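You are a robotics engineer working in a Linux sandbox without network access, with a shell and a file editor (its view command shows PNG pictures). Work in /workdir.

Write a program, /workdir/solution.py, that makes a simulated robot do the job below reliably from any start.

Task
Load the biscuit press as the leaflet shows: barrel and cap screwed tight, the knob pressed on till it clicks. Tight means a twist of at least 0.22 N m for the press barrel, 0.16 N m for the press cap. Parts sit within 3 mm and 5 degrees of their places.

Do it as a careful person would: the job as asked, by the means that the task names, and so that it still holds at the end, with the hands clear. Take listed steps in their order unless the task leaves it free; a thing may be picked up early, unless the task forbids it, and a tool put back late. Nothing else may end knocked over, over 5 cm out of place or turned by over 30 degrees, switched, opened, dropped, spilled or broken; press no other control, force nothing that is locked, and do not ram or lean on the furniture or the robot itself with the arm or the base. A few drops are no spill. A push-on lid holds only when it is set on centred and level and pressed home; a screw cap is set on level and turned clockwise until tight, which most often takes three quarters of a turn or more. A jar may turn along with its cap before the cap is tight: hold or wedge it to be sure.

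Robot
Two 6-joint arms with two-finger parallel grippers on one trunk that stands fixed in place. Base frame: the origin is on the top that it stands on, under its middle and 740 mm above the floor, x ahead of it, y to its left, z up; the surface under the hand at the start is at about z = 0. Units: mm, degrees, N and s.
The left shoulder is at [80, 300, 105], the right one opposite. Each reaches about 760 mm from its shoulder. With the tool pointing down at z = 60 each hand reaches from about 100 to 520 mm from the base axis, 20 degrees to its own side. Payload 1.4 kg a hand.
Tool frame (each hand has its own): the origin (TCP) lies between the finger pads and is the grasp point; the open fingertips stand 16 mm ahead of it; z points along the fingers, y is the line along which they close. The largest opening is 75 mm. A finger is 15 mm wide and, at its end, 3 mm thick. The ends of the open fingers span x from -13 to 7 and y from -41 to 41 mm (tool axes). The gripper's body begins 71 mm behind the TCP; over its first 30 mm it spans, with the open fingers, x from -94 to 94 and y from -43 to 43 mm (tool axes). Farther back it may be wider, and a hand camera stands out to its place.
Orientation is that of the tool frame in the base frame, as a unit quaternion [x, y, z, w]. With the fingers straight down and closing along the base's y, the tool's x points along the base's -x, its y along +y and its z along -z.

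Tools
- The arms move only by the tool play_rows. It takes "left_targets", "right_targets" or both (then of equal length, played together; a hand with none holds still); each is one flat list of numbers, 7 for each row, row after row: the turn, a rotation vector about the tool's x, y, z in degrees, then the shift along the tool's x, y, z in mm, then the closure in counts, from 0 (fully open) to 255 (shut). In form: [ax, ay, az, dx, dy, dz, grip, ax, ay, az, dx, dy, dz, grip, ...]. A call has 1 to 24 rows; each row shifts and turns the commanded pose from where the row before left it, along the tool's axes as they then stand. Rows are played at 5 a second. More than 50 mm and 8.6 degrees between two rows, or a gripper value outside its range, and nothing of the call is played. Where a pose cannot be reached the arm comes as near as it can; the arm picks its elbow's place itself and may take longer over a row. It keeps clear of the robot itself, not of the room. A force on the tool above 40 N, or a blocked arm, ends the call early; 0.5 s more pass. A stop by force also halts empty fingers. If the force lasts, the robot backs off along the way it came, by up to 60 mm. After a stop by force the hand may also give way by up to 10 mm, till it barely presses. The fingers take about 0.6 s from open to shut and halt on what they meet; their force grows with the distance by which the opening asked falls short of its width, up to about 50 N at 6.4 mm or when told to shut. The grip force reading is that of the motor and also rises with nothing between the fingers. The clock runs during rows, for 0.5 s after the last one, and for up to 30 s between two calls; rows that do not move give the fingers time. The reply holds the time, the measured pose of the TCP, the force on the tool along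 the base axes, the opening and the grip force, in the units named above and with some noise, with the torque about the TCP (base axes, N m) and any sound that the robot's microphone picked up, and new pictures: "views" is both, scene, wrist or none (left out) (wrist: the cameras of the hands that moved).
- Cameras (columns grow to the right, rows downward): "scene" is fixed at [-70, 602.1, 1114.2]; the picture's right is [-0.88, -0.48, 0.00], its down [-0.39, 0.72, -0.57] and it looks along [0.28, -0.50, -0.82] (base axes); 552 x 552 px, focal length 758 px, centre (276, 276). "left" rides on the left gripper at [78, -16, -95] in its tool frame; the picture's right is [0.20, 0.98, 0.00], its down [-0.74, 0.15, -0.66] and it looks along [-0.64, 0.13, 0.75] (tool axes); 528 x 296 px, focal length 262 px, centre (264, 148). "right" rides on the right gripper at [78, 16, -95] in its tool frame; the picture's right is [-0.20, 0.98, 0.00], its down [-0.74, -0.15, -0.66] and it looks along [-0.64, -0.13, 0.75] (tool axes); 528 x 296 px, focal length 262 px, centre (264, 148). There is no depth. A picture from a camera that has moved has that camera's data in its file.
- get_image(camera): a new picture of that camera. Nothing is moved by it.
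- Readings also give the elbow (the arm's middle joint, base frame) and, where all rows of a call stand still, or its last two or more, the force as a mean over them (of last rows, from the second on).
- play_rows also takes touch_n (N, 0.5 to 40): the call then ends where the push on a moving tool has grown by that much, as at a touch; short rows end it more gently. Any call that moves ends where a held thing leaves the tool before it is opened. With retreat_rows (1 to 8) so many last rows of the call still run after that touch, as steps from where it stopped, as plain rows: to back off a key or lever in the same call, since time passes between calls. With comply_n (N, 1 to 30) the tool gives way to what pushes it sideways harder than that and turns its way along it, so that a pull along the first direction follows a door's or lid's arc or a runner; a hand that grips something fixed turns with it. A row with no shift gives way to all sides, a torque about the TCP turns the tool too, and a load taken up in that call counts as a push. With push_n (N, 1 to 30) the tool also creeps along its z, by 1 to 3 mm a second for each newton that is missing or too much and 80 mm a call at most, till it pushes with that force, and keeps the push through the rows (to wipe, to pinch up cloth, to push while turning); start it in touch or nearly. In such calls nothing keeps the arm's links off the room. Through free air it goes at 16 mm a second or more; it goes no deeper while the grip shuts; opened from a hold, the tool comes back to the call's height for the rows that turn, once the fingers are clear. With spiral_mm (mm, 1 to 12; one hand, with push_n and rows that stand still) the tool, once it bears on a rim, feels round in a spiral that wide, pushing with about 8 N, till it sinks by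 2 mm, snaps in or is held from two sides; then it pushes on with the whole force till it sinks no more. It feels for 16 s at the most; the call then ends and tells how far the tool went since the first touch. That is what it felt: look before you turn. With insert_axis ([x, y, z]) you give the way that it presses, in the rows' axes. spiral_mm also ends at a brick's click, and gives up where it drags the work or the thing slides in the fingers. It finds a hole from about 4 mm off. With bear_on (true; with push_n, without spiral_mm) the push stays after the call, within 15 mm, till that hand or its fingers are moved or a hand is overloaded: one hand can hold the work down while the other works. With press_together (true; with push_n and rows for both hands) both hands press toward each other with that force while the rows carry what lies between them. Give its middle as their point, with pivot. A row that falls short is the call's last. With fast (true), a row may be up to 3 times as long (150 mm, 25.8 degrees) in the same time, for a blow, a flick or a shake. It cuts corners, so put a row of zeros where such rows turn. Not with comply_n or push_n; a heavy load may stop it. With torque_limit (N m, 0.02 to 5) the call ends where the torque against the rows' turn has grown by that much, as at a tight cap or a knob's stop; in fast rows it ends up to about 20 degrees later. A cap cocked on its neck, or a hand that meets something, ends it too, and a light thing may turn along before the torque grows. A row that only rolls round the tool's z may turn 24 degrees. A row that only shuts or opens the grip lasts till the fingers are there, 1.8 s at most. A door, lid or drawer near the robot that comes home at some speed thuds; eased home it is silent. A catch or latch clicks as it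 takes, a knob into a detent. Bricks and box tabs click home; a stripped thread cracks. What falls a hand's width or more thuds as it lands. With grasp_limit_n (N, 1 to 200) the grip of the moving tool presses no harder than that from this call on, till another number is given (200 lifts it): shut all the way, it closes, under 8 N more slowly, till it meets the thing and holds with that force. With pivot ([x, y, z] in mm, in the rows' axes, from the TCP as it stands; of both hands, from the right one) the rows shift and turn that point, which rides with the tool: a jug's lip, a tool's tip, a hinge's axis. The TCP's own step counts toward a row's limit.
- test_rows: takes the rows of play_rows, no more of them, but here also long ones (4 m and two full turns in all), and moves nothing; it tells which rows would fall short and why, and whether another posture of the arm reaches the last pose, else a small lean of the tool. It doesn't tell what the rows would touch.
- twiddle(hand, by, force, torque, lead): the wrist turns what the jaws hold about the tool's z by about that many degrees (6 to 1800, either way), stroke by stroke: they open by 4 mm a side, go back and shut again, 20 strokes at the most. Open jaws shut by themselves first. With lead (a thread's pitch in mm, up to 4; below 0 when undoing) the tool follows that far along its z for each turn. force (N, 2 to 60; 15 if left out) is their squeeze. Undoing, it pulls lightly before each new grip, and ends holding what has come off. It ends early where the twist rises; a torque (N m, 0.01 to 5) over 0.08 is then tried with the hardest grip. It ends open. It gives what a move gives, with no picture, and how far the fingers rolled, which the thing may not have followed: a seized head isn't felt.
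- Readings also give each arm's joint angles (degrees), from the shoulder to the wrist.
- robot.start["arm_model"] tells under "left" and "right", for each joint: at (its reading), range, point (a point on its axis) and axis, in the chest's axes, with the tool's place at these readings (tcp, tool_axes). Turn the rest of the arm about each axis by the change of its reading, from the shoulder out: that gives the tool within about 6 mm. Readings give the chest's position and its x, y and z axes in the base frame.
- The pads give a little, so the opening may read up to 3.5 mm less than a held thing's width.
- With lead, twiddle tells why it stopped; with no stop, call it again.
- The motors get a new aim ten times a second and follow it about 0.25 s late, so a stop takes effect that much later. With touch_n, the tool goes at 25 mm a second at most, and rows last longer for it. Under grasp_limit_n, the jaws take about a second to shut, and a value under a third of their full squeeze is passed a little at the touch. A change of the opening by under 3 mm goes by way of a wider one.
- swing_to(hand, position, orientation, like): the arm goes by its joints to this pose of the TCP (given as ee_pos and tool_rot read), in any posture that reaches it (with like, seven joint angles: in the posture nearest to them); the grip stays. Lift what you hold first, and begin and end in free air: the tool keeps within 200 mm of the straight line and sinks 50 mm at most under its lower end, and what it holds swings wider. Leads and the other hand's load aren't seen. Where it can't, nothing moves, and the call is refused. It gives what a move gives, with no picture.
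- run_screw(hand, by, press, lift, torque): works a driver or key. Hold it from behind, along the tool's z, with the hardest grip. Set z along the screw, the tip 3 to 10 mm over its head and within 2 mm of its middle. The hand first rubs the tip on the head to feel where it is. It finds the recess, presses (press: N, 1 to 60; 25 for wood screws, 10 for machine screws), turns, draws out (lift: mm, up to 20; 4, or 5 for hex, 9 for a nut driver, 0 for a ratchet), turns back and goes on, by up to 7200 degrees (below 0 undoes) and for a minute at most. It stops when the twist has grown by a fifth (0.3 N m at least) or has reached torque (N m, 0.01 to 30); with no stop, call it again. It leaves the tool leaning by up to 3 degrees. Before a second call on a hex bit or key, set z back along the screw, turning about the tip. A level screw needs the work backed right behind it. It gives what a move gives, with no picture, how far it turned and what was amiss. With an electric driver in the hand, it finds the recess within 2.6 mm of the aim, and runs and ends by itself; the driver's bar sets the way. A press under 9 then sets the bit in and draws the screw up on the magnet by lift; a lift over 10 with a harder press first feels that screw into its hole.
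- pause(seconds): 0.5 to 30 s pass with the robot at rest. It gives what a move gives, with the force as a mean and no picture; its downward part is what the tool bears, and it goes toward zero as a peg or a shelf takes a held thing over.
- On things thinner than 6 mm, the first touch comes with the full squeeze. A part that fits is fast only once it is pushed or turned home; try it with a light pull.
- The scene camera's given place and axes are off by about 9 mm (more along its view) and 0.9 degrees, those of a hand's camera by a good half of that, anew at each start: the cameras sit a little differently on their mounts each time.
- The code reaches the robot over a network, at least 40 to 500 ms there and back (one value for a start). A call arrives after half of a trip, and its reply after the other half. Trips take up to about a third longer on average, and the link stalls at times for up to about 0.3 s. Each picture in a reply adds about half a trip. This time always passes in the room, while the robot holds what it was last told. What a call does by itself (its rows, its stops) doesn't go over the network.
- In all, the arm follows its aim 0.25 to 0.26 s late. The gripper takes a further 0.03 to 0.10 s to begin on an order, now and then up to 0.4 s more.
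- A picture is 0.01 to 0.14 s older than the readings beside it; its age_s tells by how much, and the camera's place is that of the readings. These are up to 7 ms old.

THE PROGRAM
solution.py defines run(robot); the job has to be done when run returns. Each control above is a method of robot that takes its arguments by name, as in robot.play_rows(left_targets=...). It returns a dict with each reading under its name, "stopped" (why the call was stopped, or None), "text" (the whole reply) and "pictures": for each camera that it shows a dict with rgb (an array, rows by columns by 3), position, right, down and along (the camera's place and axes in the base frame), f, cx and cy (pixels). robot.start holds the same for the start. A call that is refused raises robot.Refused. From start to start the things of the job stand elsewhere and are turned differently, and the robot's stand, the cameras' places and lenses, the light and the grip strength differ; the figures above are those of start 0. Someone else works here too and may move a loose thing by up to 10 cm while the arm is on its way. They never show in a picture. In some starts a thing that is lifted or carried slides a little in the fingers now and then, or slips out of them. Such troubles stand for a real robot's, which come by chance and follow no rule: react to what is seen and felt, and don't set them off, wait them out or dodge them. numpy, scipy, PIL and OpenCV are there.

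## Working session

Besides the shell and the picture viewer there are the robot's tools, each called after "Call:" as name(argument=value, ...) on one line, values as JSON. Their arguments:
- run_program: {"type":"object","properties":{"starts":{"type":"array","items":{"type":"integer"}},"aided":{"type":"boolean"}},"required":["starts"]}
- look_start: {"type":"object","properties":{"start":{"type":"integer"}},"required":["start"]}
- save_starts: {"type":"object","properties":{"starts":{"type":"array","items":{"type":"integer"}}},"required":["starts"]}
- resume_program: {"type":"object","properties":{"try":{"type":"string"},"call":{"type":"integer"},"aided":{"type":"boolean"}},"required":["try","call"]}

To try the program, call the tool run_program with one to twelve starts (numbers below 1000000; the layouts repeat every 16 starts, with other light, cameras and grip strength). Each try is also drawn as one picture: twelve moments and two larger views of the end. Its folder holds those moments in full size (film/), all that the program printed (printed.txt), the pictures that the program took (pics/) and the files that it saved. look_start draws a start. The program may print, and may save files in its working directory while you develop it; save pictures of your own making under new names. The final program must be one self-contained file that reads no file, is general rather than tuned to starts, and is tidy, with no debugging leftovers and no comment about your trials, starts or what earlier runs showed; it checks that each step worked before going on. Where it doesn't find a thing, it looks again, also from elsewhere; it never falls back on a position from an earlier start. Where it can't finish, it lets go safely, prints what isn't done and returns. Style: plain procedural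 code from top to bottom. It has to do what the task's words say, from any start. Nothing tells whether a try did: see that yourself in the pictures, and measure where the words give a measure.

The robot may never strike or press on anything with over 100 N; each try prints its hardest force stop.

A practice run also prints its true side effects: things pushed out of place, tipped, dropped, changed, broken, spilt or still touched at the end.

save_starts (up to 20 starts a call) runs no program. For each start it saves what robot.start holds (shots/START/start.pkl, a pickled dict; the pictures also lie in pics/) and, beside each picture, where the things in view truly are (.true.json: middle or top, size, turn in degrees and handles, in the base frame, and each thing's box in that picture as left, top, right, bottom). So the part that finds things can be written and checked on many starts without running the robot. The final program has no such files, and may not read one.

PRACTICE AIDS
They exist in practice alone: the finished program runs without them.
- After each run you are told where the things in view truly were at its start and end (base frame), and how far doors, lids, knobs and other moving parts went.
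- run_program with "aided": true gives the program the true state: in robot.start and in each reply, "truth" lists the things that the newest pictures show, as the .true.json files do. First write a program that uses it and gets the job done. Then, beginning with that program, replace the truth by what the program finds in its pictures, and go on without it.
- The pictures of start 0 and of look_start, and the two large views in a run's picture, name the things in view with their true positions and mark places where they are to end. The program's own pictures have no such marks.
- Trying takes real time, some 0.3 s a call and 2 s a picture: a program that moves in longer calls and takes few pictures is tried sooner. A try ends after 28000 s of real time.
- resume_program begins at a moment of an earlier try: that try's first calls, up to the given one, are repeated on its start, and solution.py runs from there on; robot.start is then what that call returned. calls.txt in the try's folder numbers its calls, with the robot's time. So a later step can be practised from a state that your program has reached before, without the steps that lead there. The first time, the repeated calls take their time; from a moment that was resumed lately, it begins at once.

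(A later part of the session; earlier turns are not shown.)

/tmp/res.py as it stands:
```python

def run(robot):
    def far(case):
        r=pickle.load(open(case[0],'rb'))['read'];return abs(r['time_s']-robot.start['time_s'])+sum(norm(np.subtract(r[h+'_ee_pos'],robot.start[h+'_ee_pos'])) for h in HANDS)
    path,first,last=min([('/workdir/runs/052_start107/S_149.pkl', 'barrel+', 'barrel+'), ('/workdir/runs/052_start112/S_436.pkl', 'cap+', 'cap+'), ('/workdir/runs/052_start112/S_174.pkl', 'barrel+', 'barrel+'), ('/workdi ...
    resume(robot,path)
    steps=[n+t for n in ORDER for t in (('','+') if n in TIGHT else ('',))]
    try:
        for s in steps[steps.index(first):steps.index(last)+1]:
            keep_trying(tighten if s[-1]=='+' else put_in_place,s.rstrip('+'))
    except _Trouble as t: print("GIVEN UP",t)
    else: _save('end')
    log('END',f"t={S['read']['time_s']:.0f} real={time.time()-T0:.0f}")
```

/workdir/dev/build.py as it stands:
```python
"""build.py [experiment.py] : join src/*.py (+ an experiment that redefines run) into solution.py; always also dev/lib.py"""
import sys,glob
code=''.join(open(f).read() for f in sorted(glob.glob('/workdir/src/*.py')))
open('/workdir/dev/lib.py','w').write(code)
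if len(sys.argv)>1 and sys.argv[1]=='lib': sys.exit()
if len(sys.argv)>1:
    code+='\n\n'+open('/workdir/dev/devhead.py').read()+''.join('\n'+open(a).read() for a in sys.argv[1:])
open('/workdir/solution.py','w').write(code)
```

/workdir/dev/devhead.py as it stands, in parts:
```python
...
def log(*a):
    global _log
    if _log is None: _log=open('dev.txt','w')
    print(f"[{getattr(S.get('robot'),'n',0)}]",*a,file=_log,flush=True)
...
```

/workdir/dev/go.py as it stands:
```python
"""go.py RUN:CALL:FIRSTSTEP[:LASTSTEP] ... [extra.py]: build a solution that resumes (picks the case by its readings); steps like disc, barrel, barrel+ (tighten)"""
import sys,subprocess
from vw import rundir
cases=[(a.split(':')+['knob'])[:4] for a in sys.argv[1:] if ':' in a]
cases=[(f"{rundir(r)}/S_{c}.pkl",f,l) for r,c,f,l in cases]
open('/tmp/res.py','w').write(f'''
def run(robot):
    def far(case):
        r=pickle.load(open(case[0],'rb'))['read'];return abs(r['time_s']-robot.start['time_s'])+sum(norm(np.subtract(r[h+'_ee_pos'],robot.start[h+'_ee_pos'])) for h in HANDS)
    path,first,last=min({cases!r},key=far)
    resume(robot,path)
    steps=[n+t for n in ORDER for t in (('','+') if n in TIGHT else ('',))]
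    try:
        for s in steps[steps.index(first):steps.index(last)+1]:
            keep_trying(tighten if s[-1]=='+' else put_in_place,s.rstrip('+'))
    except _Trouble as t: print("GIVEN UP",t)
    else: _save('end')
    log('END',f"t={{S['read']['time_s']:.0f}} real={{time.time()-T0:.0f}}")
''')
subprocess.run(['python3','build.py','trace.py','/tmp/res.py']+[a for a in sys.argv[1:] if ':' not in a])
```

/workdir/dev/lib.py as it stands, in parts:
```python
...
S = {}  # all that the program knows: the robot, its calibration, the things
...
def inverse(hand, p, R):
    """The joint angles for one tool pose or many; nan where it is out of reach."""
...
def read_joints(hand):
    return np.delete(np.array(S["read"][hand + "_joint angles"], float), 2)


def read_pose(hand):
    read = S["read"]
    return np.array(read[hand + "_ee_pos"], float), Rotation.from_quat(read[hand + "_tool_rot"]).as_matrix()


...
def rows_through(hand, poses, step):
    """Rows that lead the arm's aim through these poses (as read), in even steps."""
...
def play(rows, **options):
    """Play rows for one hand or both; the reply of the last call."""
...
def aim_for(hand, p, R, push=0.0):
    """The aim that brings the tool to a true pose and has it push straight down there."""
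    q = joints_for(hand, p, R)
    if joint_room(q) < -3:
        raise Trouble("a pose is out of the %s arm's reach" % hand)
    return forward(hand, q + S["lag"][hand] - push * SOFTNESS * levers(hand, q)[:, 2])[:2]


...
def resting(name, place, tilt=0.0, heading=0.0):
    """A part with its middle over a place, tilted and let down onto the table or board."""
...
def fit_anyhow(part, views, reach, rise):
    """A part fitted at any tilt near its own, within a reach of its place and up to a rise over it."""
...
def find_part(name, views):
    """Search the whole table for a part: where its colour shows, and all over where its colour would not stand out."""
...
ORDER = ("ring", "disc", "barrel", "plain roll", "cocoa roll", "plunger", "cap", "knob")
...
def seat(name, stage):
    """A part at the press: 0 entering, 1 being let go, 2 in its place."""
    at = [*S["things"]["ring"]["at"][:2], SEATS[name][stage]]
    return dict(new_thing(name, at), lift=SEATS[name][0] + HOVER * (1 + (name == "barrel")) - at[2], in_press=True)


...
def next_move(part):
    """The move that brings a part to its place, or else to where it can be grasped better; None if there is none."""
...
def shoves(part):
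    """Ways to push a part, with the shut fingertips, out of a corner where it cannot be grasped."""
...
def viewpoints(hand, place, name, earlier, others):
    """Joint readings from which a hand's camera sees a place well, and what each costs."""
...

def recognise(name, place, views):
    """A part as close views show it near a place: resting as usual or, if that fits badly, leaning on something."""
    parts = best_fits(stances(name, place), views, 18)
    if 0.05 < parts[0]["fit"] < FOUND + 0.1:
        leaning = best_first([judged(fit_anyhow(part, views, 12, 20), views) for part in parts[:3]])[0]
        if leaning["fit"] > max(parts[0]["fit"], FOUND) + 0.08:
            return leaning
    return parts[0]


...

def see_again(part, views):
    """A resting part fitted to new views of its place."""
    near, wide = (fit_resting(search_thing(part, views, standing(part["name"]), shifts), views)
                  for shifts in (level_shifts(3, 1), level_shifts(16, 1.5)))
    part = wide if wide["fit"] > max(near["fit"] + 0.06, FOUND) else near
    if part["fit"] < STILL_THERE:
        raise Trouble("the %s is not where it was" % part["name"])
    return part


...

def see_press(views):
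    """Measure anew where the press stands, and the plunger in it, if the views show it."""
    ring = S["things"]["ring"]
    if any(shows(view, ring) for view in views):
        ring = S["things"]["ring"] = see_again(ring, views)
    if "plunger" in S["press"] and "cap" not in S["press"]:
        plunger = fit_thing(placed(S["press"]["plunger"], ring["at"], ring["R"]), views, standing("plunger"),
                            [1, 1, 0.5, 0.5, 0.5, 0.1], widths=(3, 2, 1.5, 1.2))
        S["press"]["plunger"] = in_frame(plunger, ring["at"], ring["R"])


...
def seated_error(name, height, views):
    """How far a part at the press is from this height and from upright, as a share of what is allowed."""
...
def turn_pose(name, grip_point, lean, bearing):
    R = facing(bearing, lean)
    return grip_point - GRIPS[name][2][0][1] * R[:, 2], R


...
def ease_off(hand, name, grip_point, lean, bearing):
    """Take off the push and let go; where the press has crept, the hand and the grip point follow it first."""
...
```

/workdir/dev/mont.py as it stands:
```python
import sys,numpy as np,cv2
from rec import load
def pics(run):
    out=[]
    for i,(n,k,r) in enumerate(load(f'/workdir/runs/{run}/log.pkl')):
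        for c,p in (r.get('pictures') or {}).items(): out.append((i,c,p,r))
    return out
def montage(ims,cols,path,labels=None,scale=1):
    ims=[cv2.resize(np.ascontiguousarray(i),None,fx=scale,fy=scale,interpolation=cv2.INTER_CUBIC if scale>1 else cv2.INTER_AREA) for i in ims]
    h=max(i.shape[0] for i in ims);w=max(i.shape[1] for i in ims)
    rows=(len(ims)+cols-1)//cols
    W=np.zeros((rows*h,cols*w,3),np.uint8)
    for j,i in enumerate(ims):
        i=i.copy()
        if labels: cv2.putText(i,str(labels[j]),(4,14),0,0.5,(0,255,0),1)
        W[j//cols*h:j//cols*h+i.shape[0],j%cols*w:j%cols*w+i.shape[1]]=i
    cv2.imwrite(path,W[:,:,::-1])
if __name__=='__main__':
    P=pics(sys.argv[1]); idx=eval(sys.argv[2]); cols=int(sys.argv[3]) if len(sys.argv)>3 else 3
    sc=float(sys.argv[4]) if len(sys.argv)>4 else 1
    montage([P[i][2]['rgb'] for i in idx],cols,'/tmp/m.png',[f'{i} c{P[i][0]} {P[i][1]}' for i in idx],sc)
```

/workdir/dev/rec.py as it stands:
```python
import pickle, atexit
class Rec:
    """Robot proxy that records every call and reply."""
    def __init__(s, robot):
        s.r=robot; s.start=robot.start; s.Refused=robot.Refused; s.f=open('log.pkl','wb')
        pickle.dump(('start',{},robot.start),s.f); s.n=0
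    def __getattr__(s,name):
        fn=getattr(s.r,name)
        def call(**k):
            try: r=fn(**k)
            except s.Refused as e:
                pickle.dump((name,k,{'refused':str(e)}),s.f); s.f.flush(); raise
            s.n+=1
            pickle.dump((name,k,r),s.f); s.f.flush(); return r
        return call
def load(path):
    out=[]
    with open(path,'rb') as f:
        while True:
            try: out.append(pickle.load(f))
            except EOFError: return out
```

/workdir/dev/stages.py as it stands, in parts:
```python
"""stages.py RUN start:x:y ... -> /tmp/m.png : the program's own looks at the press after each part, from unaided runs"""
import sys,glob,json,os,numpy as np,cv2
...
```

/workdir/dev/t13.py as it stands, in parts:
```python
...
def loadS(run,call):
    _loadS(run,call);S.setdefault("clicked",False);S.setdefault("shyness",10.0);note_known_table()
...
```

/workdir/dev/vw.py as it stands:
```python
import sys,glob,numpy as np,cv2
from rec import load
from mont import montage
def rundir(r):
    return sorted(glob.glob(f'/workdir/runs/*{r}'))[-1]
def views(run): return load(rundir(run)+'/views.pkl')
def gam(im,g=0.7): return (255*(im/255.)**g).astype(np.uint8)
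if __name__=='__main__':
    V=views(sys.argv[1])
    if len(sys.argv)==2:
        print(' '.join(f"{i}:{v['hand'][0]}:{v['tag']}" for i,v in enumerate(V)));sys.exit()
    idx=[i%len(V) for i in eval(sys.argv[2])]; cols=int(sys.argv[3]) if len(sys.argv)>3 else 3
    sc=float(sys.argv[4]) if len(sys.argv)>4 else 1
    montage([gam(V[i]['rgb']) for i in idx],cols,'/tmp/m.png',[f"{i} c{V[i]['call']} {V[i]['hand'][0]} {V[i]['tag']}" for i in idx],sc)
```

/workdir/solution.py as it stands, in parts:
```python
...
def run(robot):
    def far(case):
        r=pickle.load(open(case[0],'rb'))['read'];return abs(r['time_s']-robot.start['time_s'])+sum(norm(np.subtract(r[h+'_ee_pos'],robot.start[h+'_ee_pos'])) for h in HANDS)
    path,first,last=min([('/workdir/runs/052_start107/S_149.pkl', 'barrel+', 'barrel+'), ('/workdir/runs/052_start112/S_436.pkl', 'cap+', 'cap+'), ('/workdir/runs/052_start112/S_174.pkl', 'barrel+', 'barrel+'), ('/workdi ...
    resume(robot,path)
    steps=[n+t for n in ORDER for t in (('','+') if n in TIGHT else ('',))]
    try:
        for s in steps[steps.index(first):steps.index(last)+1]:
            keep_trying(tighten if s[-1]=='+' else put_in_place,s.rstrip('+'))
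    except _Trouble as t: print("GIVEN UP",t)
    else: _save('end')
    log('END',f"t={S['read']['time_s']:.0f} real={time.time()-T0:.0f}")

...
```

```bash
cd /workdir/dev; cat > e9.py <<'EOF'
def _yaws(hand):
    o={}
    r=S['robot'].get_image(camera=hand)
    for t in r.get('truth',[]):
        for n in ('ring','barrel','cap'):
            if t['name'].startswith('press') and t['name'].endswith(n): o[n]=(t['yaw'],t['centre'])
    g=lambda n:o.get(n,[np.nan])[0]
    return f"ring {g('ring'):.0f} b-r {(g('barrel')-g('ring'))%360:.0f} c-b {(g('cap')-g('barrel'))%360:.0f}"
def _lagged(hand):
    q=inverse(hand,*S['aim'][hand])-inverse(hand,*read_pose(hand));return f"lag6 {q[5]:.1f} Tz {S['read'][hand+'_ft_torque'][2]} Fz {S['read'][hand+'_wrist_force'][2]}"
_sw=swing
def swing(hand,name,g,lean,a,b,push=0.0,pace=7.5,**k):
    if push>10 and pace!=3.0 and not S.get('done'):
        S['t0']=S.get('t0',S.get('tt',0))
    if push>10 and pace!=3.0 and not S.get('done') and S.get('tt',0)+a-b>700:
        c=a
        if S.get('tt',0)<700:
            c=a-(700-S['tt']);_sw(hand,name,g,lean,a,c,push)
        for i in range(22):
            play({hand:rows_through(hand,[aim_for(hand,*turn_pose(name,g,lean,c-2),push)],40)});c-=2
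            log('  X',702+2*i,_lagged(hand),_yaws(hand))
        S['done']=True;raise SystemExit
    r=_sw(hand,name,g,lean,a,b,push,pace,**k)
    if push: S['tt']=S.get('tt',0)+a-r[0]
    return r
_run2=run
def run(robot):
    try:_run2(robot)
    except SystemExit: pass
EOF
python3 go.py "052_start112:436:cap+:cap+" "052_start112:174:barrel+:barrel+" "052_start103:153:barrel+:barrel+" e9.py
```

```text
(no output)
```

Call:
resume_program(try="052_start112", call=174, aided=true)

```text
start 112: the program ran to its end; ended at 412 s after 94 calls; force stops 0; side effects: press barrel is still touched; picture: runs/058_start112/film.png
truly, at the start (base frame, mm): press foot ring middle [340.0, 52.0, 15.0], turned -86.0 degrees; star disc middle [307.0, 194.0, 31.0], turned -90.0 degrees; plain dough roll middle [377.0, 298.0, 15.0], turned -104.0 degrees; cocoa dough roll middle [223.0, 49.0, 15.0], turned 54.0 degrees; press plunger middle [397.0, -160.0, 71.0], turned 151.0 degrees; press barrel middle [245.0, -30.0, 55.0], turned 64.0 degrees; press cap middle [266.0, -245.0, 25.0], turned 173.0 degrees; plunger knob middle [285.0, 279.0, 13.0], turned 89.0 degrees; dough board middle [375.0, 194.0, 15.0], turned -90.0 degrees; press parts board middle [359.0, -174.0, 9.0], turned -76.0 degrees; apple juice pipette middle [380.0, 530.0, 37.0], turned -90.0 degrees; grape juice pipette middle [336.0, 529.0, 37.0], turned -90.0 degrees; pipette rack middle [315.0, 530.0, 15.0], turned -90.0 degrees; biscuit press leaflet middle [622.0, 22.0, 133.0], turned -91.0 degrees; four cup tin middle [315.0, 675.0, 14.0], turned -90.0 degrees
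truly, at the end (base frame, mm): press foot ring middle [145.0, -66.0, 15.0], turned -106.0 degrees; star disc middle [145.0, -64.0, 17.0], turned 140.0 degrees; plain dough roll middle [377.0, 298.0, 15.0], turned -104.0 degrees; cocoa dough roll middle [223.0, 49.0, 15.0], turned 54.0 degrees; press plunger middle [397.0, -160.0, 71.0], turned 151.0 degrees; press barrel middle [145.0, -66.0, 73.0], turned 27.0 degrees; press cap middle [266.0, -245.0, 25.0], turned 173.0 degrees; plunger knob middle [285.0, 279.0, 13.0], turned 89.0 degrees; press parts board middle [359.0, -174.0, 9.0], turned -76.0 degrees; apple juice pipette middle [248.0, 529.0, 37.0], turned -90.0 degrees; grape juice pipette middle [292.0, 531.0, 37.0], turned -90.0 degrees; grape juice pipette middle [336.0, 529.0, 37.0], turned -90.0 degrees; apple juice pipette middle [380.0, 530.0, 37.0], turned -90.0 degrees; pipette rack middle [315.0, 530.0, 15.0], turned -90.0 degrees; dough board middle [375.0, 194.0, 15.0], turned -90.0 degrees; four cup tin middle [315.0, 675.0, 14.0], turned -90.0 degrees
```

Call:
resume_program(try="052_start103", call=153, aided=true)

```text
start 103: the program ran to its end; ended at 365 s after 93 calls; force stops 0; side effects: press barrel is still touched; picture: runs/059_start103/film.png
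truly, at the start (base frame, mm): press foot ring middle [280.0, 19.0, 15.0], turned 151.0 degrees; star disc middle [281.0, 180.0, 31.0], turned -80.0 degrees; plain dough roll middle [491.0, 162.0, 21.0], turned 88.0 degrees; cocoa dough roll middle [382.0, 39.0, 15.0], turned 168.0 degrees; press plunger middle [306.0, -191.0, 71.0], turned -42.0 degrees; press barrel middle [442.0, 10.0, 26.0], turned -21.0 degrees; press cap middle [215.0, -187.0, 12.0], turned -31.0 degrees; plunger knob middle [357.0, -86.0, 31.0], turned -180.0 degrees; dough board middle [348.0, 192.0, 15.0], turned -80.0 degrees; press parts board middle [355.0, -147.0, 9.0], turned -89.0 degrees; apple juice pipette middle [380.0, 530.0, 37.0], turned -90.0 degrees; grape juice pipette middle [336.0, 529.0, 37.0], turned -90.0 degrees; grape juice pipette middle [292.0, 531.0, 37.0], turned -90.0 degrees; pipette rack middle [315.0, 530.0, 15.0], turned -90.0 degrees; biscuit press leaflet middle [610.0, 30.0, 133.0], turned -90.0 degrees; four cup tin middle [315.0, 675.0, 14.0], turned -90.0 degrees
truly, at the end (base frame, mm): press foot ring middle [211.0, 56.0, 15.0], turned 71.0 degrees; star disc middle [210.0, 56.0, 17.0], turned -105.0 degrees; plain dough roll middle [491.0, 162.0, 21.0], turned 88.0 degrees; cocoa dough roll middle [382.0, 39.0, 15.0], turned 168.0 degrees; press barrel middle [211.0, 56.0, 73.0], turned 59.0 degrees; press cap middle [215.0, -187.0, 12.0], turned -31.0 degrees; plunger knob middle [357.0, -86.0, 31.0], turned -180.0 degrees; dough board middle [348.0, 192.0, 15.0], turned -80.0 degrees; press parts board middle [355.0, -147.0, 9.0], turned -89.0 degrees; biscuit press leaflet middle [610.0, 30.0, 133.0], turned -90.0 degrees
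```

```bash
cd /workdir; for s in 112 103; do d=$(ls -d runs/*_start$s | tail -1); grep -E "  X |TROUBLE" $d/dev.txt | cut -c9-70 | tail -24; done
```

```text
X 702 lag6 0.4 Tz 0.04 Fz 24.5 ring -106 b-r 174 c-b 105
X 704 lag6 0.4 Tz 0.04 Fz 24.6 ring -106 b-r 172 c-b 107
X 706 lag6 0.6 Tz 0.07 Fz 23.7 ring -106 b-r 170 c-b 109
X 708 lag6 0.4 Tz 0.03 Fz 26.2 ring -106 b-r 168 c-b 111
X 710 lag6 0.6 Tz 0.05 Fz 24.2 ring -106 b-r 166 c-b 113
X 712 lag6 0.8 Tz 0.04 Fz 24.8 ring -106 b-r 165 c-b 114
X 714 lag6 0.5 Tz 0.05 Fz 23.4 ring -106 b-r 162 c-b 117
X 716 lag6 0.7 Tz 0.08 Fz 24.4 ring -106 b-r 160 c-b 119
X 718 lag6 0.9 Tz 0.07 Fz 23.8 ring -106 b-r 159 c-b 120
X 720 lag6 1.1 Tz 0.04 Fz 22.4 ring -106 b-r 157 c-b 122
X 722 lag6 0.6 Tz 0.04 Fz 22.6 ring -106 b-r 154 c-b 125
X 724 lag6 0.7 Tz 0.03 Fz 22.4 ring -106 b-r 153 c-b 126
X 726 lag6 0.7 Tz 0.07 Fz 23.5 ring -106 b-r 151 c-b 128
X 728 lag6 0.8 Tz 0.08 Fz 25.9 ring -106 b-r 149 c-b 130
X 730 lag6 1.0 Tz 0.01 Fz 25.1 ring -106 b-r 147 c-b 132
X 732 lag6 0.9 Tz 0.08 Fz 23.3 ring -106 b-r 145 c-b 134
X 734 lag6 0.9 Tz 0.08 Fz 24.6 ring -106 b-r 143 c-b 136
X 736 lag6 0.8 Tz 0.02 Fz 23.6 ring -106 b-r 141 c-b 138
X 738 lag6 0.9 Tz 0.04 Fz 23.4 ring -106 b-r 139 c-b 140
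X 740 lag6 0.7 Tz 0.04 Fz 23.9 ring -106 b-r 137 c-b 142
X 742 lag6 1.1 Tz 0.0 Fz 21.7 ring -106 b-r 135 c-b 144
X 744 lag6 1.2 Tz 0.01 Fz 21.3 ring -106 b-r 133 c-b 146
X 702 lag6 -0.1 Tz 0.02 Fz 23.2 ring 71 b-r 30 c-b 228
X 704 lag6 -0.3 Tz 0.04 Fz 23.0 ring 71 b-r 28 c-b 230
X 706 lag6 -0.3 Tz 0.07 Fz 23.6 ring 71 b-r 26 c-b 232
X 708 lag6 -0.1 Tz 0.02 Fz 24.1 ring 71 b-r 24 c-b 234
X 710 lag6 -0.3 Tz 0.05 Fz 23.8 ring 71 b-r 22 c-b 236
X 712 lag6 -0.5 Tz 0.02 Fz 24.5 ring 71 b-r 20 c-b 238
X 714 lag6 -0.6 Tz 0.04 Fz 23.5 ring 71 b-r 18 c-b 240
X 716 lag6 -0.1 Tz 0.06 Fz 24.0 ring 71 b-r 16 c-b 242
X 718 lag6 -0.2 Tz 0.06 Fz 24.5 ring 71 b-r 14 c-b 244
X 720 lag6 -0.0 Tz 0.01 Fz 22.6 ring 71 b-r 12 c-b 246
X 722 lag6 -0.1 Tz 0.05 Fz 24.8 ring 71 b-r 10 c-b 248
X 724 lag6 -0.3 Tz 0.03 Fz 22.0 ring 71 b-r 8 c-b 250
X 726 lag6 -0.3 Tz 0.09 Fz 24.3 ring 71 b-r 6 c-b 252
X 728 lag6 -0.5 Tz 0.07 Fz 24.0 ring 71 b-r 4 c-b 254
X 730 lag6 -0.3 Tz 0.04 Fz 22.7 ring 71 b-r 2 c-b 256
X 732 lag6 -0.2 Tz 0.03 Fz 23.9 ring 71 b-r 0 c-b 258
X 734 lag6 -0.4 Tz 0.03 Fz 24.3 ring 71 b-r 358 c-b 260
X 736 lag6 -0.4 Tz 0.07 Fz 22.9 ring 71 b-r 356 c-b 262
X 738 lag6 -0.1 Tz 0.04 Fz 24.7 ring 71 b-r 354 c-b 264
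X 740 lag6 -0.0 Tz 0.07 Fz 22.5 ring 71 b-r 352 c-b 266
X 742 lag6 -0.3 Tz 0.04 Fz 22.2 ring 71 b-r 350 c-b 268
X 744 lag6 -0.5 Tz 0.05 Fz 23.8 ring 71 b-r 348 c-b 270
```

```bash
cd /workdir/dev; python3 - <<'EOF'
s=open('e9.py').read()
a=s.index('def swing');b=s.index('_run2=run')
s=s[:a]+'''def swing(hand,name,g,lean,a,b,push=0.0,pace=7.5,**k):
    if push<10: return _sw(hand,name,g,lean,a,b,push,pace,**k)
    r=_sw(hand,name,g,lean,a,b,push,2.5,torque_limit=0.1)
    if not r[1]: return r
    log('  X onset',_yaws(hand))
    c=r[0]+10;_sw(hand,name,g,lean,r[0],c,push,2.5)
    for i in range(20):
        play({hand:rows_through(hand,[aim_for(hand,*turn_pose(name,g,lean,c-1.5),push)],40)});c-=1.5
        log('  X',1.5*i,_lagged(hand),_yaws(hand))
    ease_off(hand,name,g,lean,c+2)
    raise SystemExit
'''+s[b:]
open('e9.py','w').write(s)
EOF
python3 go.py "052_start112:436:cap+:cap+" "052_start112:174:barrel+:barrel+" "052_start103:153:barrel+:barrel+" e9.py
```

```text
(no output)
```

Call:
resume_program(try="052_start112", call=174, aided=true)

```text
start 112: the program ran to its end; ended at 419 s after 91 calls; force stops 0; side effects: none; picture: runs/060_start112/film.png
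truly, at the start (base frame, mm): press foot ring middle [340.0, 52.0, 15.0], turned -86.0 degrees; star disc middle [307.0, 194.0, 31.0], turned -90.0 degrees; plain dough roll middle [377.0, 298.0, 15.0], turned -104.0 degrees; cocoa dough roll middle [223.0, 49.0, 15.0], turned 54.0 degrees; press plunger middle [397.0, -160.0, 71.0], turned 151.0 degrees; press barrel middle [245.0, -30.0, 55.0], turned 64.0 degrees; press cap middle [266.0, -245.0, 25.0], turned 173.0 degrees; plunger knob middle [285.0, 279.0, 13.0], turned 89.0 degrees; dough board middle [375.0, 194.0, 15.0], turned -90.0 degrees; press parts board middle [359.0, -174.0, 9.0], turned -76.0 degrees; apple juice pipette middle [380.0, 530.0, 37.0], turned -90.0 degrees; grape juice pipette middle [336.0, 529.0, 37.0], turned -90.0 degrees; pipette rack middle [315.0, 530.0, 15.0], turned -90.0 degrees; biscuit press leaflet middle [622.0, 22.0, 133.0], turned -91.0 degrees; four cup tin middle [315.0, 675.0, 14.0], turned -90.0 degrees
truly, at the end (base frame, mm): press foot ring middle [147.0, -63.0, 15.0], turned -54.0 degrees; star disc middle [146.0, -61.0, 17.0], turned -168.0 degrees; plain dough roll middle [377.0, 298.0, 15.0], turned -104.0 degrees; cocoa dough roll middle [223.0, 49.0, 15.0], turned 54.0 degrees; press plunger middle [397.0, -160.0, 71.0], turned 151.0 degrees; press barrel middle [147.0, -63.0, 74.0], turned 111.0 degrees; press cap middle [266.0, -245.0, 25.0], turned 173.0 degrees; press parts board middle [359.0, -174.0, 9.0], turned -76.0 degrees; apple juice pipette middle [248.0, 529.0, 37.0], turned -90.0 degrees; grape juice pipette middle [292.0, 531.0, 37.0], turned -90.0 degrees; grape juice pipette middle [336.0, 529.0, 37.0], turned -90.0 degrees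; apple juice pipette middle [380.0, 530.0, 37.0], turned -90.0 degrees; pipette rack middle [315.0, 530.0, 15.0], turned -90.0 degrees; dough board middle [375.0, 194.0, 15.0], turned -90.0 degrees; four cup tin middle [315.0, 675.0, 14.0], turned -90.0 degrees
```

Call:
resume_program(try="052_start103", call=153, aided=true)

```text
start 103: the program ran to its end; ended at 387 s after 94 calls; force stops 0; side effects: none; picture: runs/061_start103/film.png
truly, at the start (base frame, mm): press foot ring middle [280.0, 19.0, 15.0], turned 151.0 degrees; star disc middle [281.0, 180.0, 31.0], turned -80.0 degrees; plain dough roll middle [491.0, 162.0, 21.0], turned 88.0 degrees; cocoa dough roll middle [382.0, 39.0, 15.0], turned 168.0 degrees; press plunger middle [306.0, -191.0, 71.0], turned -42.0 degrees; press barrel middle [442.0, 10.0, 26.0], turned -21.0 degrees; press cap middle [215.0, -187.0, 12.0], turned -31.0 degrees; plunger knob middle [357.0, -86.0, 31.0], turned -180.0 degrees; dough board middle [348.0, 192.0, 15.0], turned -80.0 degrees; press parts board middle [355.0, -147.0, 9.0], turned -89.0 degrees; apple juice pipette middle [380.0, 530.0, 37.0], turned -90.0 degrees; grape juice pipette middle [336.0, 529.0, 37.0], turned -90.0 degrees; grape juice pipette middle [292.0, 531.0, 37.0], turned -90.0 degrees; pipette rack middle [315.0, 530.0, 15.0], turned -90.0 degrees; biscuit press leaflet middle [610.0, 30.0, 133.0], turned -90.0 degrees; four cup tin middle [315.0, 675.0, 14.0], turned -90.0 degrees
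truly, at the end (base frame, mm): press foot ring middle [204.0, 45.0, 15.0], turned 82.0 degrees; star disc middle [204.0, 45.0, 17.0], turned -95.0 degrees; plain dough roll middle [491.0, 162.0, 21.0], turned 88.0 degrees; cocoa dough roll middle [382.0, 39.0, 15.0], turned 168.0 degrees; press barrel middle [204.0, 45.0, 73.0], turned 54.0 degrees; press cap middle [215.0, -187.0, 12.0], turned -31.0 degrees; plunger knob middle [357.0, -86.0, 31.0], turned -180.0 degrees; dough board middle [348.0, 192.0, 15.0], turned -80.0 degrees; press parts board middle [355.0, -147.0, 9.0], turned -89.0 degrees; biscuit press leaflet middle [610.0, 30.0, 133.0], turned -90.0 degrees
```

```bash
cd /workdir; for s in 112 103; do d=$(ls -d runs/*_start$s | tail -1); grep -E "  X |TROUBLE" $d/dev.txt | sed 's/ c-b.*//' | cut -c9-70 | tail -24; done
```

```text
X onset ring -54 b-r 183
X 0.0 lag6 -0.3 Tz -0.01 Fz 23.4 ring -54 b-r 192
X 1.5 lag6 0.0 Tz 0.01 Fz 23.3 ring -54 b-r 191
X 3.0 lag6 0.0 Tz 0.04 Fz 23.3 ring -54 b-r 189
X 4.5 lag6 -0.0 Tz 0.06 Fz 24.1 ring -54 b-r 188
X 6.0 lag6 0.1 Tz 0.09 Fz 22.8 ring -54 b-r 186
X 7.5 lag6 0.5 Tz 0.07 Fz 24.1 ring -54 b-r 185
X 9.0 lag6 -0.0 Tz 0.01 Fz 24.0 ring -54 b-r 183
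X 10.5 lag6 0.2 Tz 0.05 Fz 22.0 ring -54 b-r 182
X 12.0 lag6 0.3 Tz 0.04 Fz 23.5 ring -54 b-r 181
X 13.5 lag6 0.0 Tz 0.06 Fz 23.5 ring -54 b-r 179
X 15.0 lag6 0.8 Tz 0.07 Fz 23.4 ring -54 b-r 178
X 16.5 lag6 -0.0 Tz 0.01 Fz 24.3 ring -54 b-r 176
X 18.0 lag6 0.0 Tz 0.04 Fz 22.8 ring -54 b-r 174
X 19.5 lag6 0.3 Tz 0.03 Fz 23.6 ring -54 b-r 173
X 21.0 lag6 0.4 Tz 0.08 Fz 23.1 ring -54 b-r 172
X 22.5 lag6 0.5 Tz 0.05 Fz 21.6 ring -54 b-r 171
X 24.0 lag6 0.2 Tz 0.07 Fz 22.8 ring -54 b-r 169
X 25.5 lag6 0.2 Tz 0.05 Fz 23.6 ring -54 b-r 167
X 27.0 lag6 -0.0 Tz 0.03 Fz 23.7 ring -54 b-r 166
X 28.5 lag6 0.3 Tz 0.11 Fz 22.2 ring -54 b-r 165
X onset ring 92 b-r 339
X 0.0 lag6 0.0 Tz -0.01 Fz 26.3 ring 93 b-r 347
X 1.5 lag6 -0.5 Tz 0.04 Fz 27.3 ring 93 b-r 346
X 3.0 lag6 -0.6 Tz 0.05 Fz 26.9 ring 93 b-r 344
X 4.5 lag6 -0.8 Tz 0.11 Fz 25.9 ring 93 b-r 343
X 6.0 lag6 -0.3 Tz 0.04 Fz 27.8 ring 93 b-r 341
X 7.5 lag6 -0.7 Tz 0.09 Fz 25.3 ring 93 b-r 340
X 9.0 lag6 -0.9 Tz 0.07 Fz 25.6 ring 93 b-r 339
X 10.5 lag6 -1.4 Tz 0.1 Fz 26.0 ring 93 b-r 338
X 12.0 lag6 -1.4 Tz 0.16 Fz 28.3 ring 93 b-r 337
X 13.5 lag6 -1.6 Tz 0.15 Fz 27.2 ring 93 b-r 336
X 15.0 lag6 -1.9 Tz 0.24 Fz 27.7 ring 93 b-r 334
X 16.5 lag6 -2.5 Tz 0.41 Fz 26.2 ring 92 b-r 335
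X 18.0 lag6 -3.0 Tz 0.4 Fz 27.1 ring 92 b-r 334
X 19.5 lag6 -3.3 Tz 0.44 Fz 26.1 ring 92 b-r 332
X 21.0 lag6 -2.9 Tz 0.51 Fz 25.5 ring 90 b-r 333
X 22.5 lag6 -3.5 Tz 0.37 Fz 26.1 ring 89 b-r 333
X 24.0 lag6 -3.4 Tz 0.37 Fz 27.0 ring 88 b-r 332
X 25.5 lag6 -2.8 Tz 0.33 Fz 26.8 ring 86 b-r 332
X 27.0 lag6 -2.9 Tz 0.4 Fz 28.9 ring 85 b-r 332
X 28.5 lag6 -3.0 Tz 0.38 Fz 27.3 ring 83 b-r 332
```

```bash
cd /workdir/dev; cat > tw.py <<'EOF'
"""tw.py RUN...: true barrel-ring and cap-barrel angles after tightening, by layout (aided runs)"""
import sys,glob,numpy as np,collections
from vw import *
T=collections.defaultdict(list)
for run in sys.argv[1:]:
  for d in sorted(glob.glob(f'/workdir/runs/{run}_start*')):
    s=int(d.split('start')[1]);L=load(d+'/log.pkl');br=[];cb=[]
    lb=max([i for i,(n,k,r) in enumerate(L) if k.get('torque_limit') in (0.29,)],default=None)
    lc=max([i for i,(n,k,r) in enumerate(L) if k.get('torque_limit') in (0.23,)],default=None)
    b1=[]
    for i,(n,k,r) in enumerate(L):
        if n!='get_image' or 'truth' not in r: continue
        o={t['name'].split()[-1]:t['yaw'] for t in r['truth'] if t['name'].startswith('press')}
        if lb and i>lb and 'ring' in o and 'barrel' in o: (br if lc and i>lc else b1).append((o['barrel']-o['ring'])%360)
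        if lc and i>lc and 'cap' in o and 'barrel' in o: cb.append((o['cap']-o['barrel'])%360)
    f=lambda v:f"{np.mean(v):.1f}" if v else '-'
    T[s%16].append(f"{s}: {f(b1)}>{f(br)} c{f(cb)}")
for k in sorted(T): print(k,' | '.join(T[k]))
EOF
python3 tw.py 043 049 052
```

```text
0 96: 188.9>188.0 c291.0 | 112: 72.0>72.0 c196.0
1 81: 191.0>190.0 c57.0 | 97: 283.0>282.0 c325.0 | 113: 306.0>306.0 c323.0
2 82: 185.0>185.0 c57.0 | 98: 209.0>209.0 c334.0
3 83: 272.0>- c- | 99: 264.0>263.0 c36.0
4 100: 210.0>209.0 c355.0
5 85: 231.0>230.0 c344.0 | 101: ->- c-
6 86: ->- c- | 102: 266.0>266.0 c239.0
7 71: 279.0>278.0 c281.0 | 87: 346.0>345.0 c243.0 | 103: 334.0>332.0 c267.0
8 72: 10.0>- c- | 88: 17.6>16.9 c48.1 | 104: 153.0>152.0 c301.2
9 89: 51.0>49.0 c56.0 | 105: 15.0>13.0 c101.0
10 74: 50.0>49.0 c87.0 | 90: 23.0>22.0 c67.0 | 106: 49.0>49.0 c89.0
11 91: 73.0>- c- | 107: 79.0>78.0 c200.0
12 92: 205.0>205.0 c84.0 | 108: 170.0>170.0 c113.0
13 77: 128.0>127.0 c225.0 | 93: 133.0>133.0 c171.0 | 109: 137.0>136.0 c199.0
14 94: 273.0>271.0 c260.1 | 110: 274.1>274.0 c258.9
15 95: 219.0>219.0 c130.0 | 111: 242.0>242.0 c148.0
```

```bash
cd /workdir/dev; cat > pm.py <<'EOF'
"""pm.py RUNDIR lo hi cols scale: montage of the program's pictures numbered lo..hi -> /tmp/m.png"""
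import sys,glob,os,cv2,numpy as np
d,lo,hi,cols,sc=sys.argv[1],int(sys.argv[2]),int(sys.argv[3]),int(sys.argv[4]),float(sys.argv[5])
T=[]
for i,f in sorted((int(os.path.basename(f).split('_')[0]),f) for f in glob.glob(f'/workdir/runs/{d}/pics/*.png') if 'scene' not in f):
    if lo<=i<=hi:
        t=cv2.resize(cv2.imread(f)[::-1,::-1],None,fx=sc,fy=sc,interpolation=cv2.INTER_AREA);cv2.putText(t,os.path.basename(f)[:5],(2,12),0,0.45,(0,255,255),1);T.append(t)
T+=[T[0]*0]*(-len(T)%cols)
cv2.imwrite('/tmp/m.png',np.vstack([np.hstack(T[i:i+cols]) for i in range(0,len(T),cols)]))
EOF
python3 pm.py 054_start121 50 135 4 0.55; cp /tmp/m.png /tmp/v/a.png;  python3 pm.py 054_start121 380 440 4 0.55; cp /tmp/m.png /tmp/v/b.png
```

```text
(no output)
```

View /tmp/v/a.png

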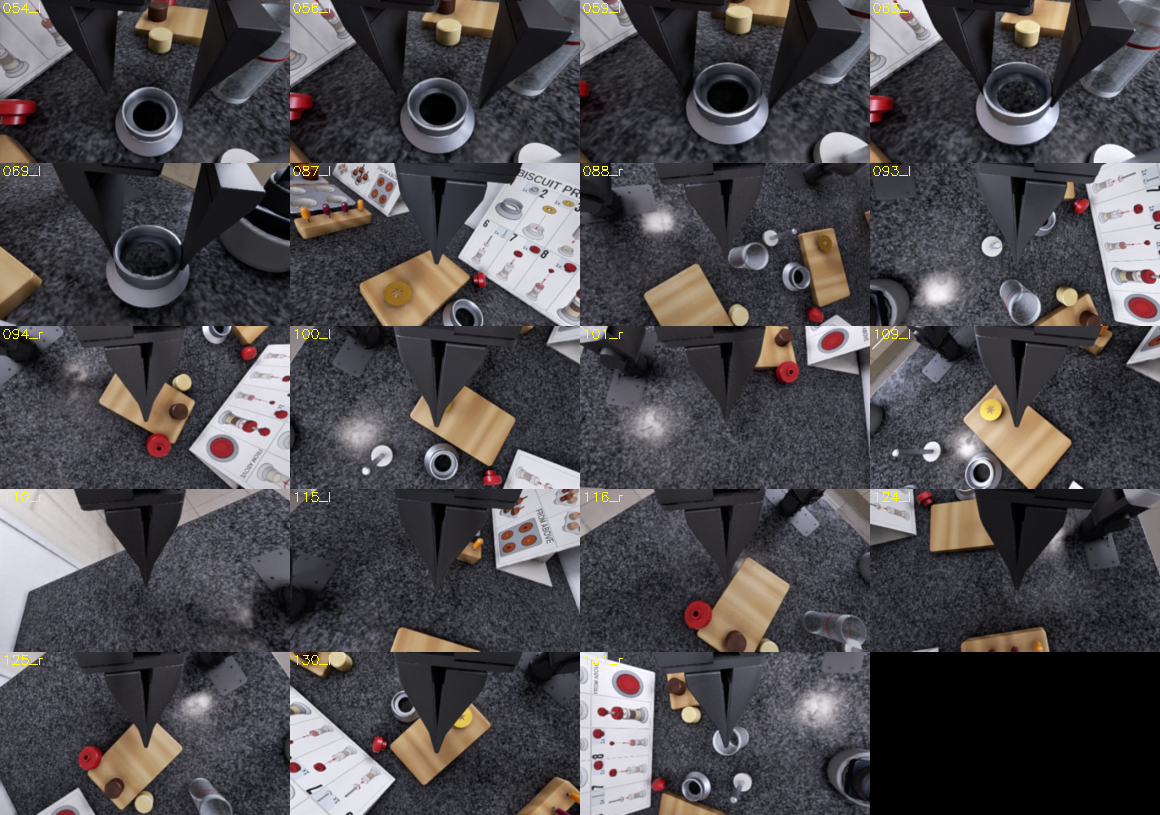

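View /tmp/v/b.png

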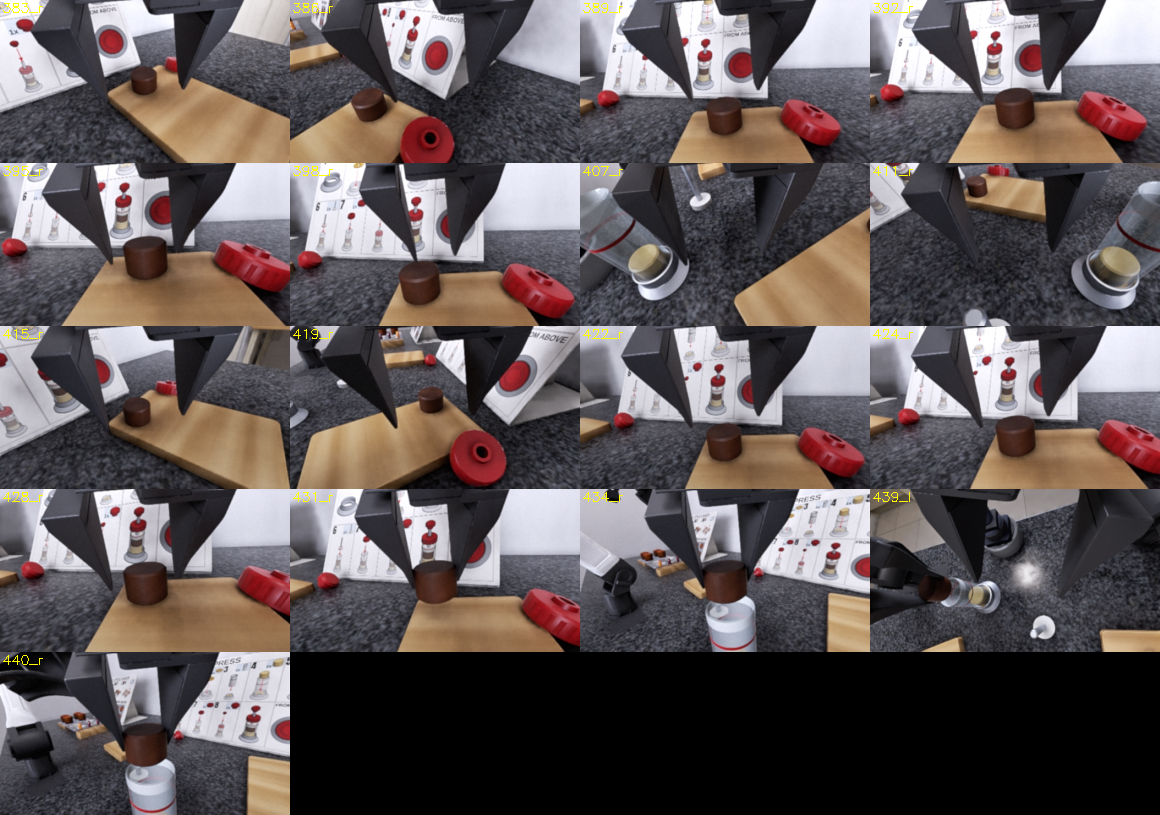

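```bash
cd /workdir/dev; cat ../src/55_find.py | sed -n 95,236p; cat t13.py | head -20
```

```text
    R = rot([0, 0, yaw]) @ rot([0, -60, 0])
    leaflet = new_thing("leaflet", np.r_[place, 0] - 20 * level(yaw) + R @ [length / 2, 0, -thickness], R)
    leaflet = search_thing(leaflet, views, [], level_shifts(24, 3))
    leaflet = fit_thing(leaflet, views, [], [10, 10, 0.01, 0.01, 0.01, 3])
    if leaflet["fit"] > 0.25:
        S["things"]["leaflet"] = leaflet


def resting(name, place, tilt=0.0, heading=0.0):
    """A part with its middle over a place, tilted and let down onto the table or board."""
    part = new_thing(name, np.zeros(3), rot([0, 0, heading]) @ rot([0, tilt, 0]))
    part = shifted(part, np.r_[place[:2], 0] - middle(part))
    points = corner_points(part)
    under = ground(points) if 0 < tilt < 45 else ground(middle(part))
    return shifted(part, UP * (under - points[:, 2]).max())


def stances(name, place):
    """The ways in which a part can rest at a place, the upright one first."""
    headings = range(0, 180 if name in ROLLS else 360, 15 if HEIGHT[name] > 50 else 30)
    parts = [resting(name, place, tilt, heading)
             for tilt in RESTS[name] for heading in (headings if tilt % 180 else [0])]
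    return parts + [shifted(parts[0], HEIGHT["stand"] * UP)] * (name == "disc" and "stand" not in S["things"])


def views_of(place, views, most=5):
    shown = [v for v in views if in_sight(v, project(v, place), 8) and norm(v["c"] - place) < 520]
    return sorted(shown, key=lambda v: norm(v["c"] - place))[:most]


def open_cells(name):
    """The plan's cells where a part could stand."""
    points = np.dstack([PLAN, ground(PLAN) + 10])
    free = (robot_distance(points) > 10) & (PLAN[:, :, 0] > -10)
    for other in standing(name, *BASES):
        free &= thing_distance(other, points) > 8
    if "leaflet" in S["things"]:
        local = (points - S["things"]["leaflet"]["at"]) @ S["things"]["leaflet"]["R"]
        free &= (local[:, :, 2] > HEIGHT["leaflet"] + 8) | (np.abs(local[:, :, 1]) > 300)
    return free


def likely_places(name, views, most):
    """Places where the views show a patch of a part's colour."""
    heights = ground(PLAN) + min(HEIGHT[name] / 2, 22)
    plan = colour_plan(views, COLOUR_OF[name], heights) * open_cells(name)
    if COLOUR_OF[name] == "cream":
        plan *= cv2.dilate(ground(PLAN), np.ones((3, 3), np.uint8)) == 0
    wide = cv2.morphologyEx((cv2.blur(plan, (5, 5)) > 0.5).astype(np.uint8), cv2.MORPH_OPEN, np.ones((41, 9), np.uint8))
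    plan = cv2.GaussianBlur(plan * (1 - cv2.dilate(wide, np.ones((7, 7), np.uint8))), (0, 0), RADIUS[name] / 2 / CELL)
    peaks = np.argwhere((plan == cv2.dilate(plan, np.ones((9, 9), np.uint8))) & (plan > 0.12))
    return [np.r_[PLAN[i, j], heights[i, j]] for i, j in sorted(peaks, key=lambda ij: -plan[tuple(ij)])[:most]]


def colour_overlap(part, views, margin=0.0):
    """How well a part's shape and the patch of its colour, within a margin round it, cover each other; 0 to 1."""
    rims = [part["at"] + circle(r, z, 24) @ part["R"].T for r, z in SECTIONS[part["name"]]]
    both, either = 0.0, 1.0
    for view in views:
        shape = np.zeros(view["rgb"].shape[:2], np.uint8)
        for a, b in zip(rims, rims[1:]):
            paint_hull(shape, view, np.r_[a, b])
        reach = int(margin * view["K"][0, 0] / norm(view["c"] - middle(part)))
        near = (cv2.dilate(shape, np.ones((2 * reach + 1,) * 2, np.uint8)) > 0) & ~finger_mask(view)
        coloured = colour_mask(view, COLOUR_OF[part["name"]])[near] > 0
        both, either = both + (coloured & (shape[near] > 0)).sum(), either + (coloured | (shape[near] > 0)).sum()
    return both / either


def redness_at(barrel, height, views):
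    """How much redder the views are round the barrel at a height than just over and under it."""
    contrasts = [0.0]
    for view in views:
        hue, strength, _ = tints(view)
        rims = [barrel["at"] + circle(RADIUS["barrel"], height + step, 36) @ barrel["R"].T for step in (0, -6, 6)]
        pixels = project(view, np.array(rims))
        on, under, over = sample(strength * np.cos(np.radians(hue)), pixels)
        contrasts += list((on - np.maximum(under, over))[in_sight(view, pixels).all(0)])
    return np.mean(np.maximum(contrasts, 0))


def fit_resting(part, views):
    """A part fitted closely to the views' edges, in the ways in which it can move as it rests."""
    tilt = angle(axis_of(part), UP)
    heading, leaning = rot([0, 0, bearing_of(axis_of(part))]), 10 < tilt < 45
    spread = [8, 8, 4 if leaning else 0.3, 0.2, 6 if leaning else 0.2, 15 if 10 < tilt < 170 else 0.1]
    return fit_thing(part, views, standing(part["name"]), spread, heading)


def fit_anyhow(part, views, reach, rise):
    """A part fitted at any tilt near its own, within a reach of its place and up to a rise over it."""
    others, axis, (a, b) = standing(part["name"]), axis_of(part), across(axis_of(part))
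    axes = [axis] + [axis + x * a + y * b for x, y, _ in np.r_[circle(0.25, 0, 8), circle(0.5, 0, 12)]]
    shifts = np.concatenate([level_shifts(reach, 3) + z * UP for z in np.arange(0, rise, 2.5)])
    part = best_first([search_thing(with_axis(part, axis), views, others, shifts) for axis in axes])[0]
    return fit_thing(part, views, others, [3, 3, 3, 5, 5, 5], widths=(3, 2, 2, 1.5, 1.2))


def judged(part, views):
    """A fitted part, with its fit judged by its colour too."""
    name, share = part["name"], 1.0
    if COLOUR_OF[name] == "red":
        share = 0.2 + colour_overlap(part, views, 6.0)
    elif name == "barrel":
        line = np.mean(RED_LINE)
        share = 1.0 if redness_at(part, line, views) >= redness_at(part, HEIGHT[name] - line, views) else 0.6
    elif name != "ring":
        share = min(1.0, 0.3 + colour_overlap(part, views))
    return dict(part, fit=part["fit"] * share)


def search_ground(part, views, reach):
    """A resting part shifted to where it fits best within a reach, up onto a board or down from it."""
    shifts = level_shifts(reach, 3)
    if not 10 < angle(axis_of(part), UP) < 45:
        shifts[:, 2] = ground(middle(part) + shifts) - ground(middle(part))
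    return search_thing(part, views_of(middle(part), views, 4), standing(part["name"]), shifts)


def best_fits(guesses, views, reach, most=6):
    """The best of these guesses, each searched within a reach and then fitted closely."""
    parts = best_first([search_ground(part, views, reach) for part in guesses])[:most]
    parts = [(part, views_of(middle(part), views)) for part in parts]
    return best_first([judged(fit_resting(part, near), near) for part, near in parts])


def best_first(parts):
    return sorted(parts, key=lambda part: -part["fit"])


def find_part(name, views):
    """Search the whole table for a part: where its colour shows, and all over where its colour would not stand out."""
    colour, tiles = COLOUR_OF[name], PLAN[open_cells(name) & TILES]
    places = likely_places(name, views, 5 if colour == "pale" else 3)
    guesses = [part for place in places for part in stances(name, place)]
    if name == "plunger":
        guesses = [shifted(part, (middle(part) - on_axis(part, 6)) * [1, 1, 0]) for part in guesses]
    if colour == "pale":
        guesses += [resting(name, place) for place in tiles]
    if colour == "cream":
        guesses += [part for place in tiles[ground(tiles) > 0] for part in stances(name, place)]
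    return best_fits(guesses, views, 36 if colour in ("pale", "cream") else 15, 8)
import sys,pickle,numpy as np
import lib
from lib import *
from vw import rundir
np.set_printoptions(precision=1,suppress=True,linewidth=200)
def loadS(run,call):
    _loadS(run,call);S.setdefault("clicked",False);S.setdefault("shyness",10.0);note_known_table()
def _loadS(run,call):
    S.clear();S.update(pickle.load(open(rundir(run)+f'/S_{call}.pkl','rb')))
def why(hand,q,balls=None):
    balls=body_balls(hand) if balls is None else balls
    points,radii=arm_balls(hand,q[None],balls);points=points[0]
    beyond=-S["known"][cells(points, PLAN[0, 0], CELL, PLAN.shape[:2])]
    g={'table':points[:,2],'beyond':np.maximum(points[:,2]-BEYOND_HEIGHT,-beyond),'robot':robot_distance(points)-10}
    for t in standing(): g[t['name']]=thing_distance(t,points)
    theirs,sizes=arm_balls(OTHER[hand],read_joints(OTHER[hand])[None],body_balls(OTHER[hand]))
    g['other']=(cdist(points,theirs[0])-sizes).min(1)-15
    o=sorted((float((v-radii).min()),k,int(np.argmin(v-radii))-len(radii)) for k,v in g.items())[:3]
    return q.round(),'room %.0f'%joint_room(q),[(round(a),b,c) for a,b,c in o]
if __name__=='__main__':
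```

```bash
cd /workdir/dev; python3 build.py lib; cat > t44.py <<'EOF'
from t13 import *
import traceback
loadS('052_start107',388)
def t(label,f):
    try: r=f();print(label,'ok',r if not isinstance(r,dict) else r.get('fit'))
    except Trouble as e: print(label,'Trouble',e)
    except Exception as e: print(label,'CRASH',repr(e),traceback.extract_tb(e.__traceback__)[-1].name)
for n in ORDER: t('recognise '+n,lambda:recognise(n,np.array([300.,0,10]),[]))
t('anyhow',lambda:fit_anyhow(seat('cap',2),[],3,20))
t('see_press',lambda:see_press([]))
t('see_again',lambda:see_again(S['things']['knob'],[]))
t('seated',lambda:seated_error('disc',16,[]))
t('find_part',lambda:len(find_part('knob',[])))
t('far locate',lambda:len(viewpoints('left',np.array([900.,-900,10]),'knob',[],[])))
t('far locate2',lambda:len(viewpoints('left',np.array([900.,-900,10]),'knob',[],[read_joints('right')])))
t('far move',lambda:next_move(resting('knob',np.array([700.,-600,0]))))
t('far shove',lambda:len(shoves(resting('knob',np.array([700.,-600,0])))))
EOF
OMP_NUM_THREADS=1 timeout 500 python3 t44.py; sed -n '/^def begin/,/^def /p;/^def look(/,/^def /p' ../src/30_table.py
```

```text
recognise ring ok 0.0
recognise disc ok 0.0
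recognise barrel ok 0.0
recognise plain roll ok 0.0
recognise cocoa roll ok 0.0
recognise plunger ok 0.0
recognise cap ok 0.0
recognise knob ok 0.0
anyhow ok 0.0
see_press ok None
see_again Trouble the knob is not where it was
seated ok inf
find_part CRASH AttributeError("'float' object has no attribute 'astype'") colour_plan
far locate ok 0
far locate2 ok 0
far move ok None
far shove ok 0
def look(hand):
    """A new picture from a hand's camera, with the camera's true pose."""
    view = new_view(hand, S["robot"].get_image(camera=hand)["pictures"][hand])
    if "map" in S:
        locate_view(view)
    view["held"] = [placed(part, *tool(holder)) for holder, part in S["held"].items() if part]
    return view


def begin(robot):
def begin(robot):
    S.clear()
    S.update(robot=robot, read=dict(robot.start), things={}, press={}, mount={}, aim={}, prior={}, grey={},
             held=dict.fromkeys(HANDS), grip=dict.fromkeys(HANDS, 0.0),
             play={hand: np.zeros(6) for hand in HANDS}, lag={hand: np.zeros(6) for hand in HANDS},
             error={hand: ERROR_MEAN.copy() for hand in HANDS}, barred={hand: [] for hand in HANDS},
             chance=np.random.default_rng(0), clicked=False, shyness=SHYNESS)
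    for hand in HANDS:
        c, R = picture_pose(robot.start["pictures"][hand])
        p, tool_R = S["aim"][hand] = read_pose(hand)
        S["mount"][hand] = (tool_R.T @ (c - p), tool_R.T @ R)
```

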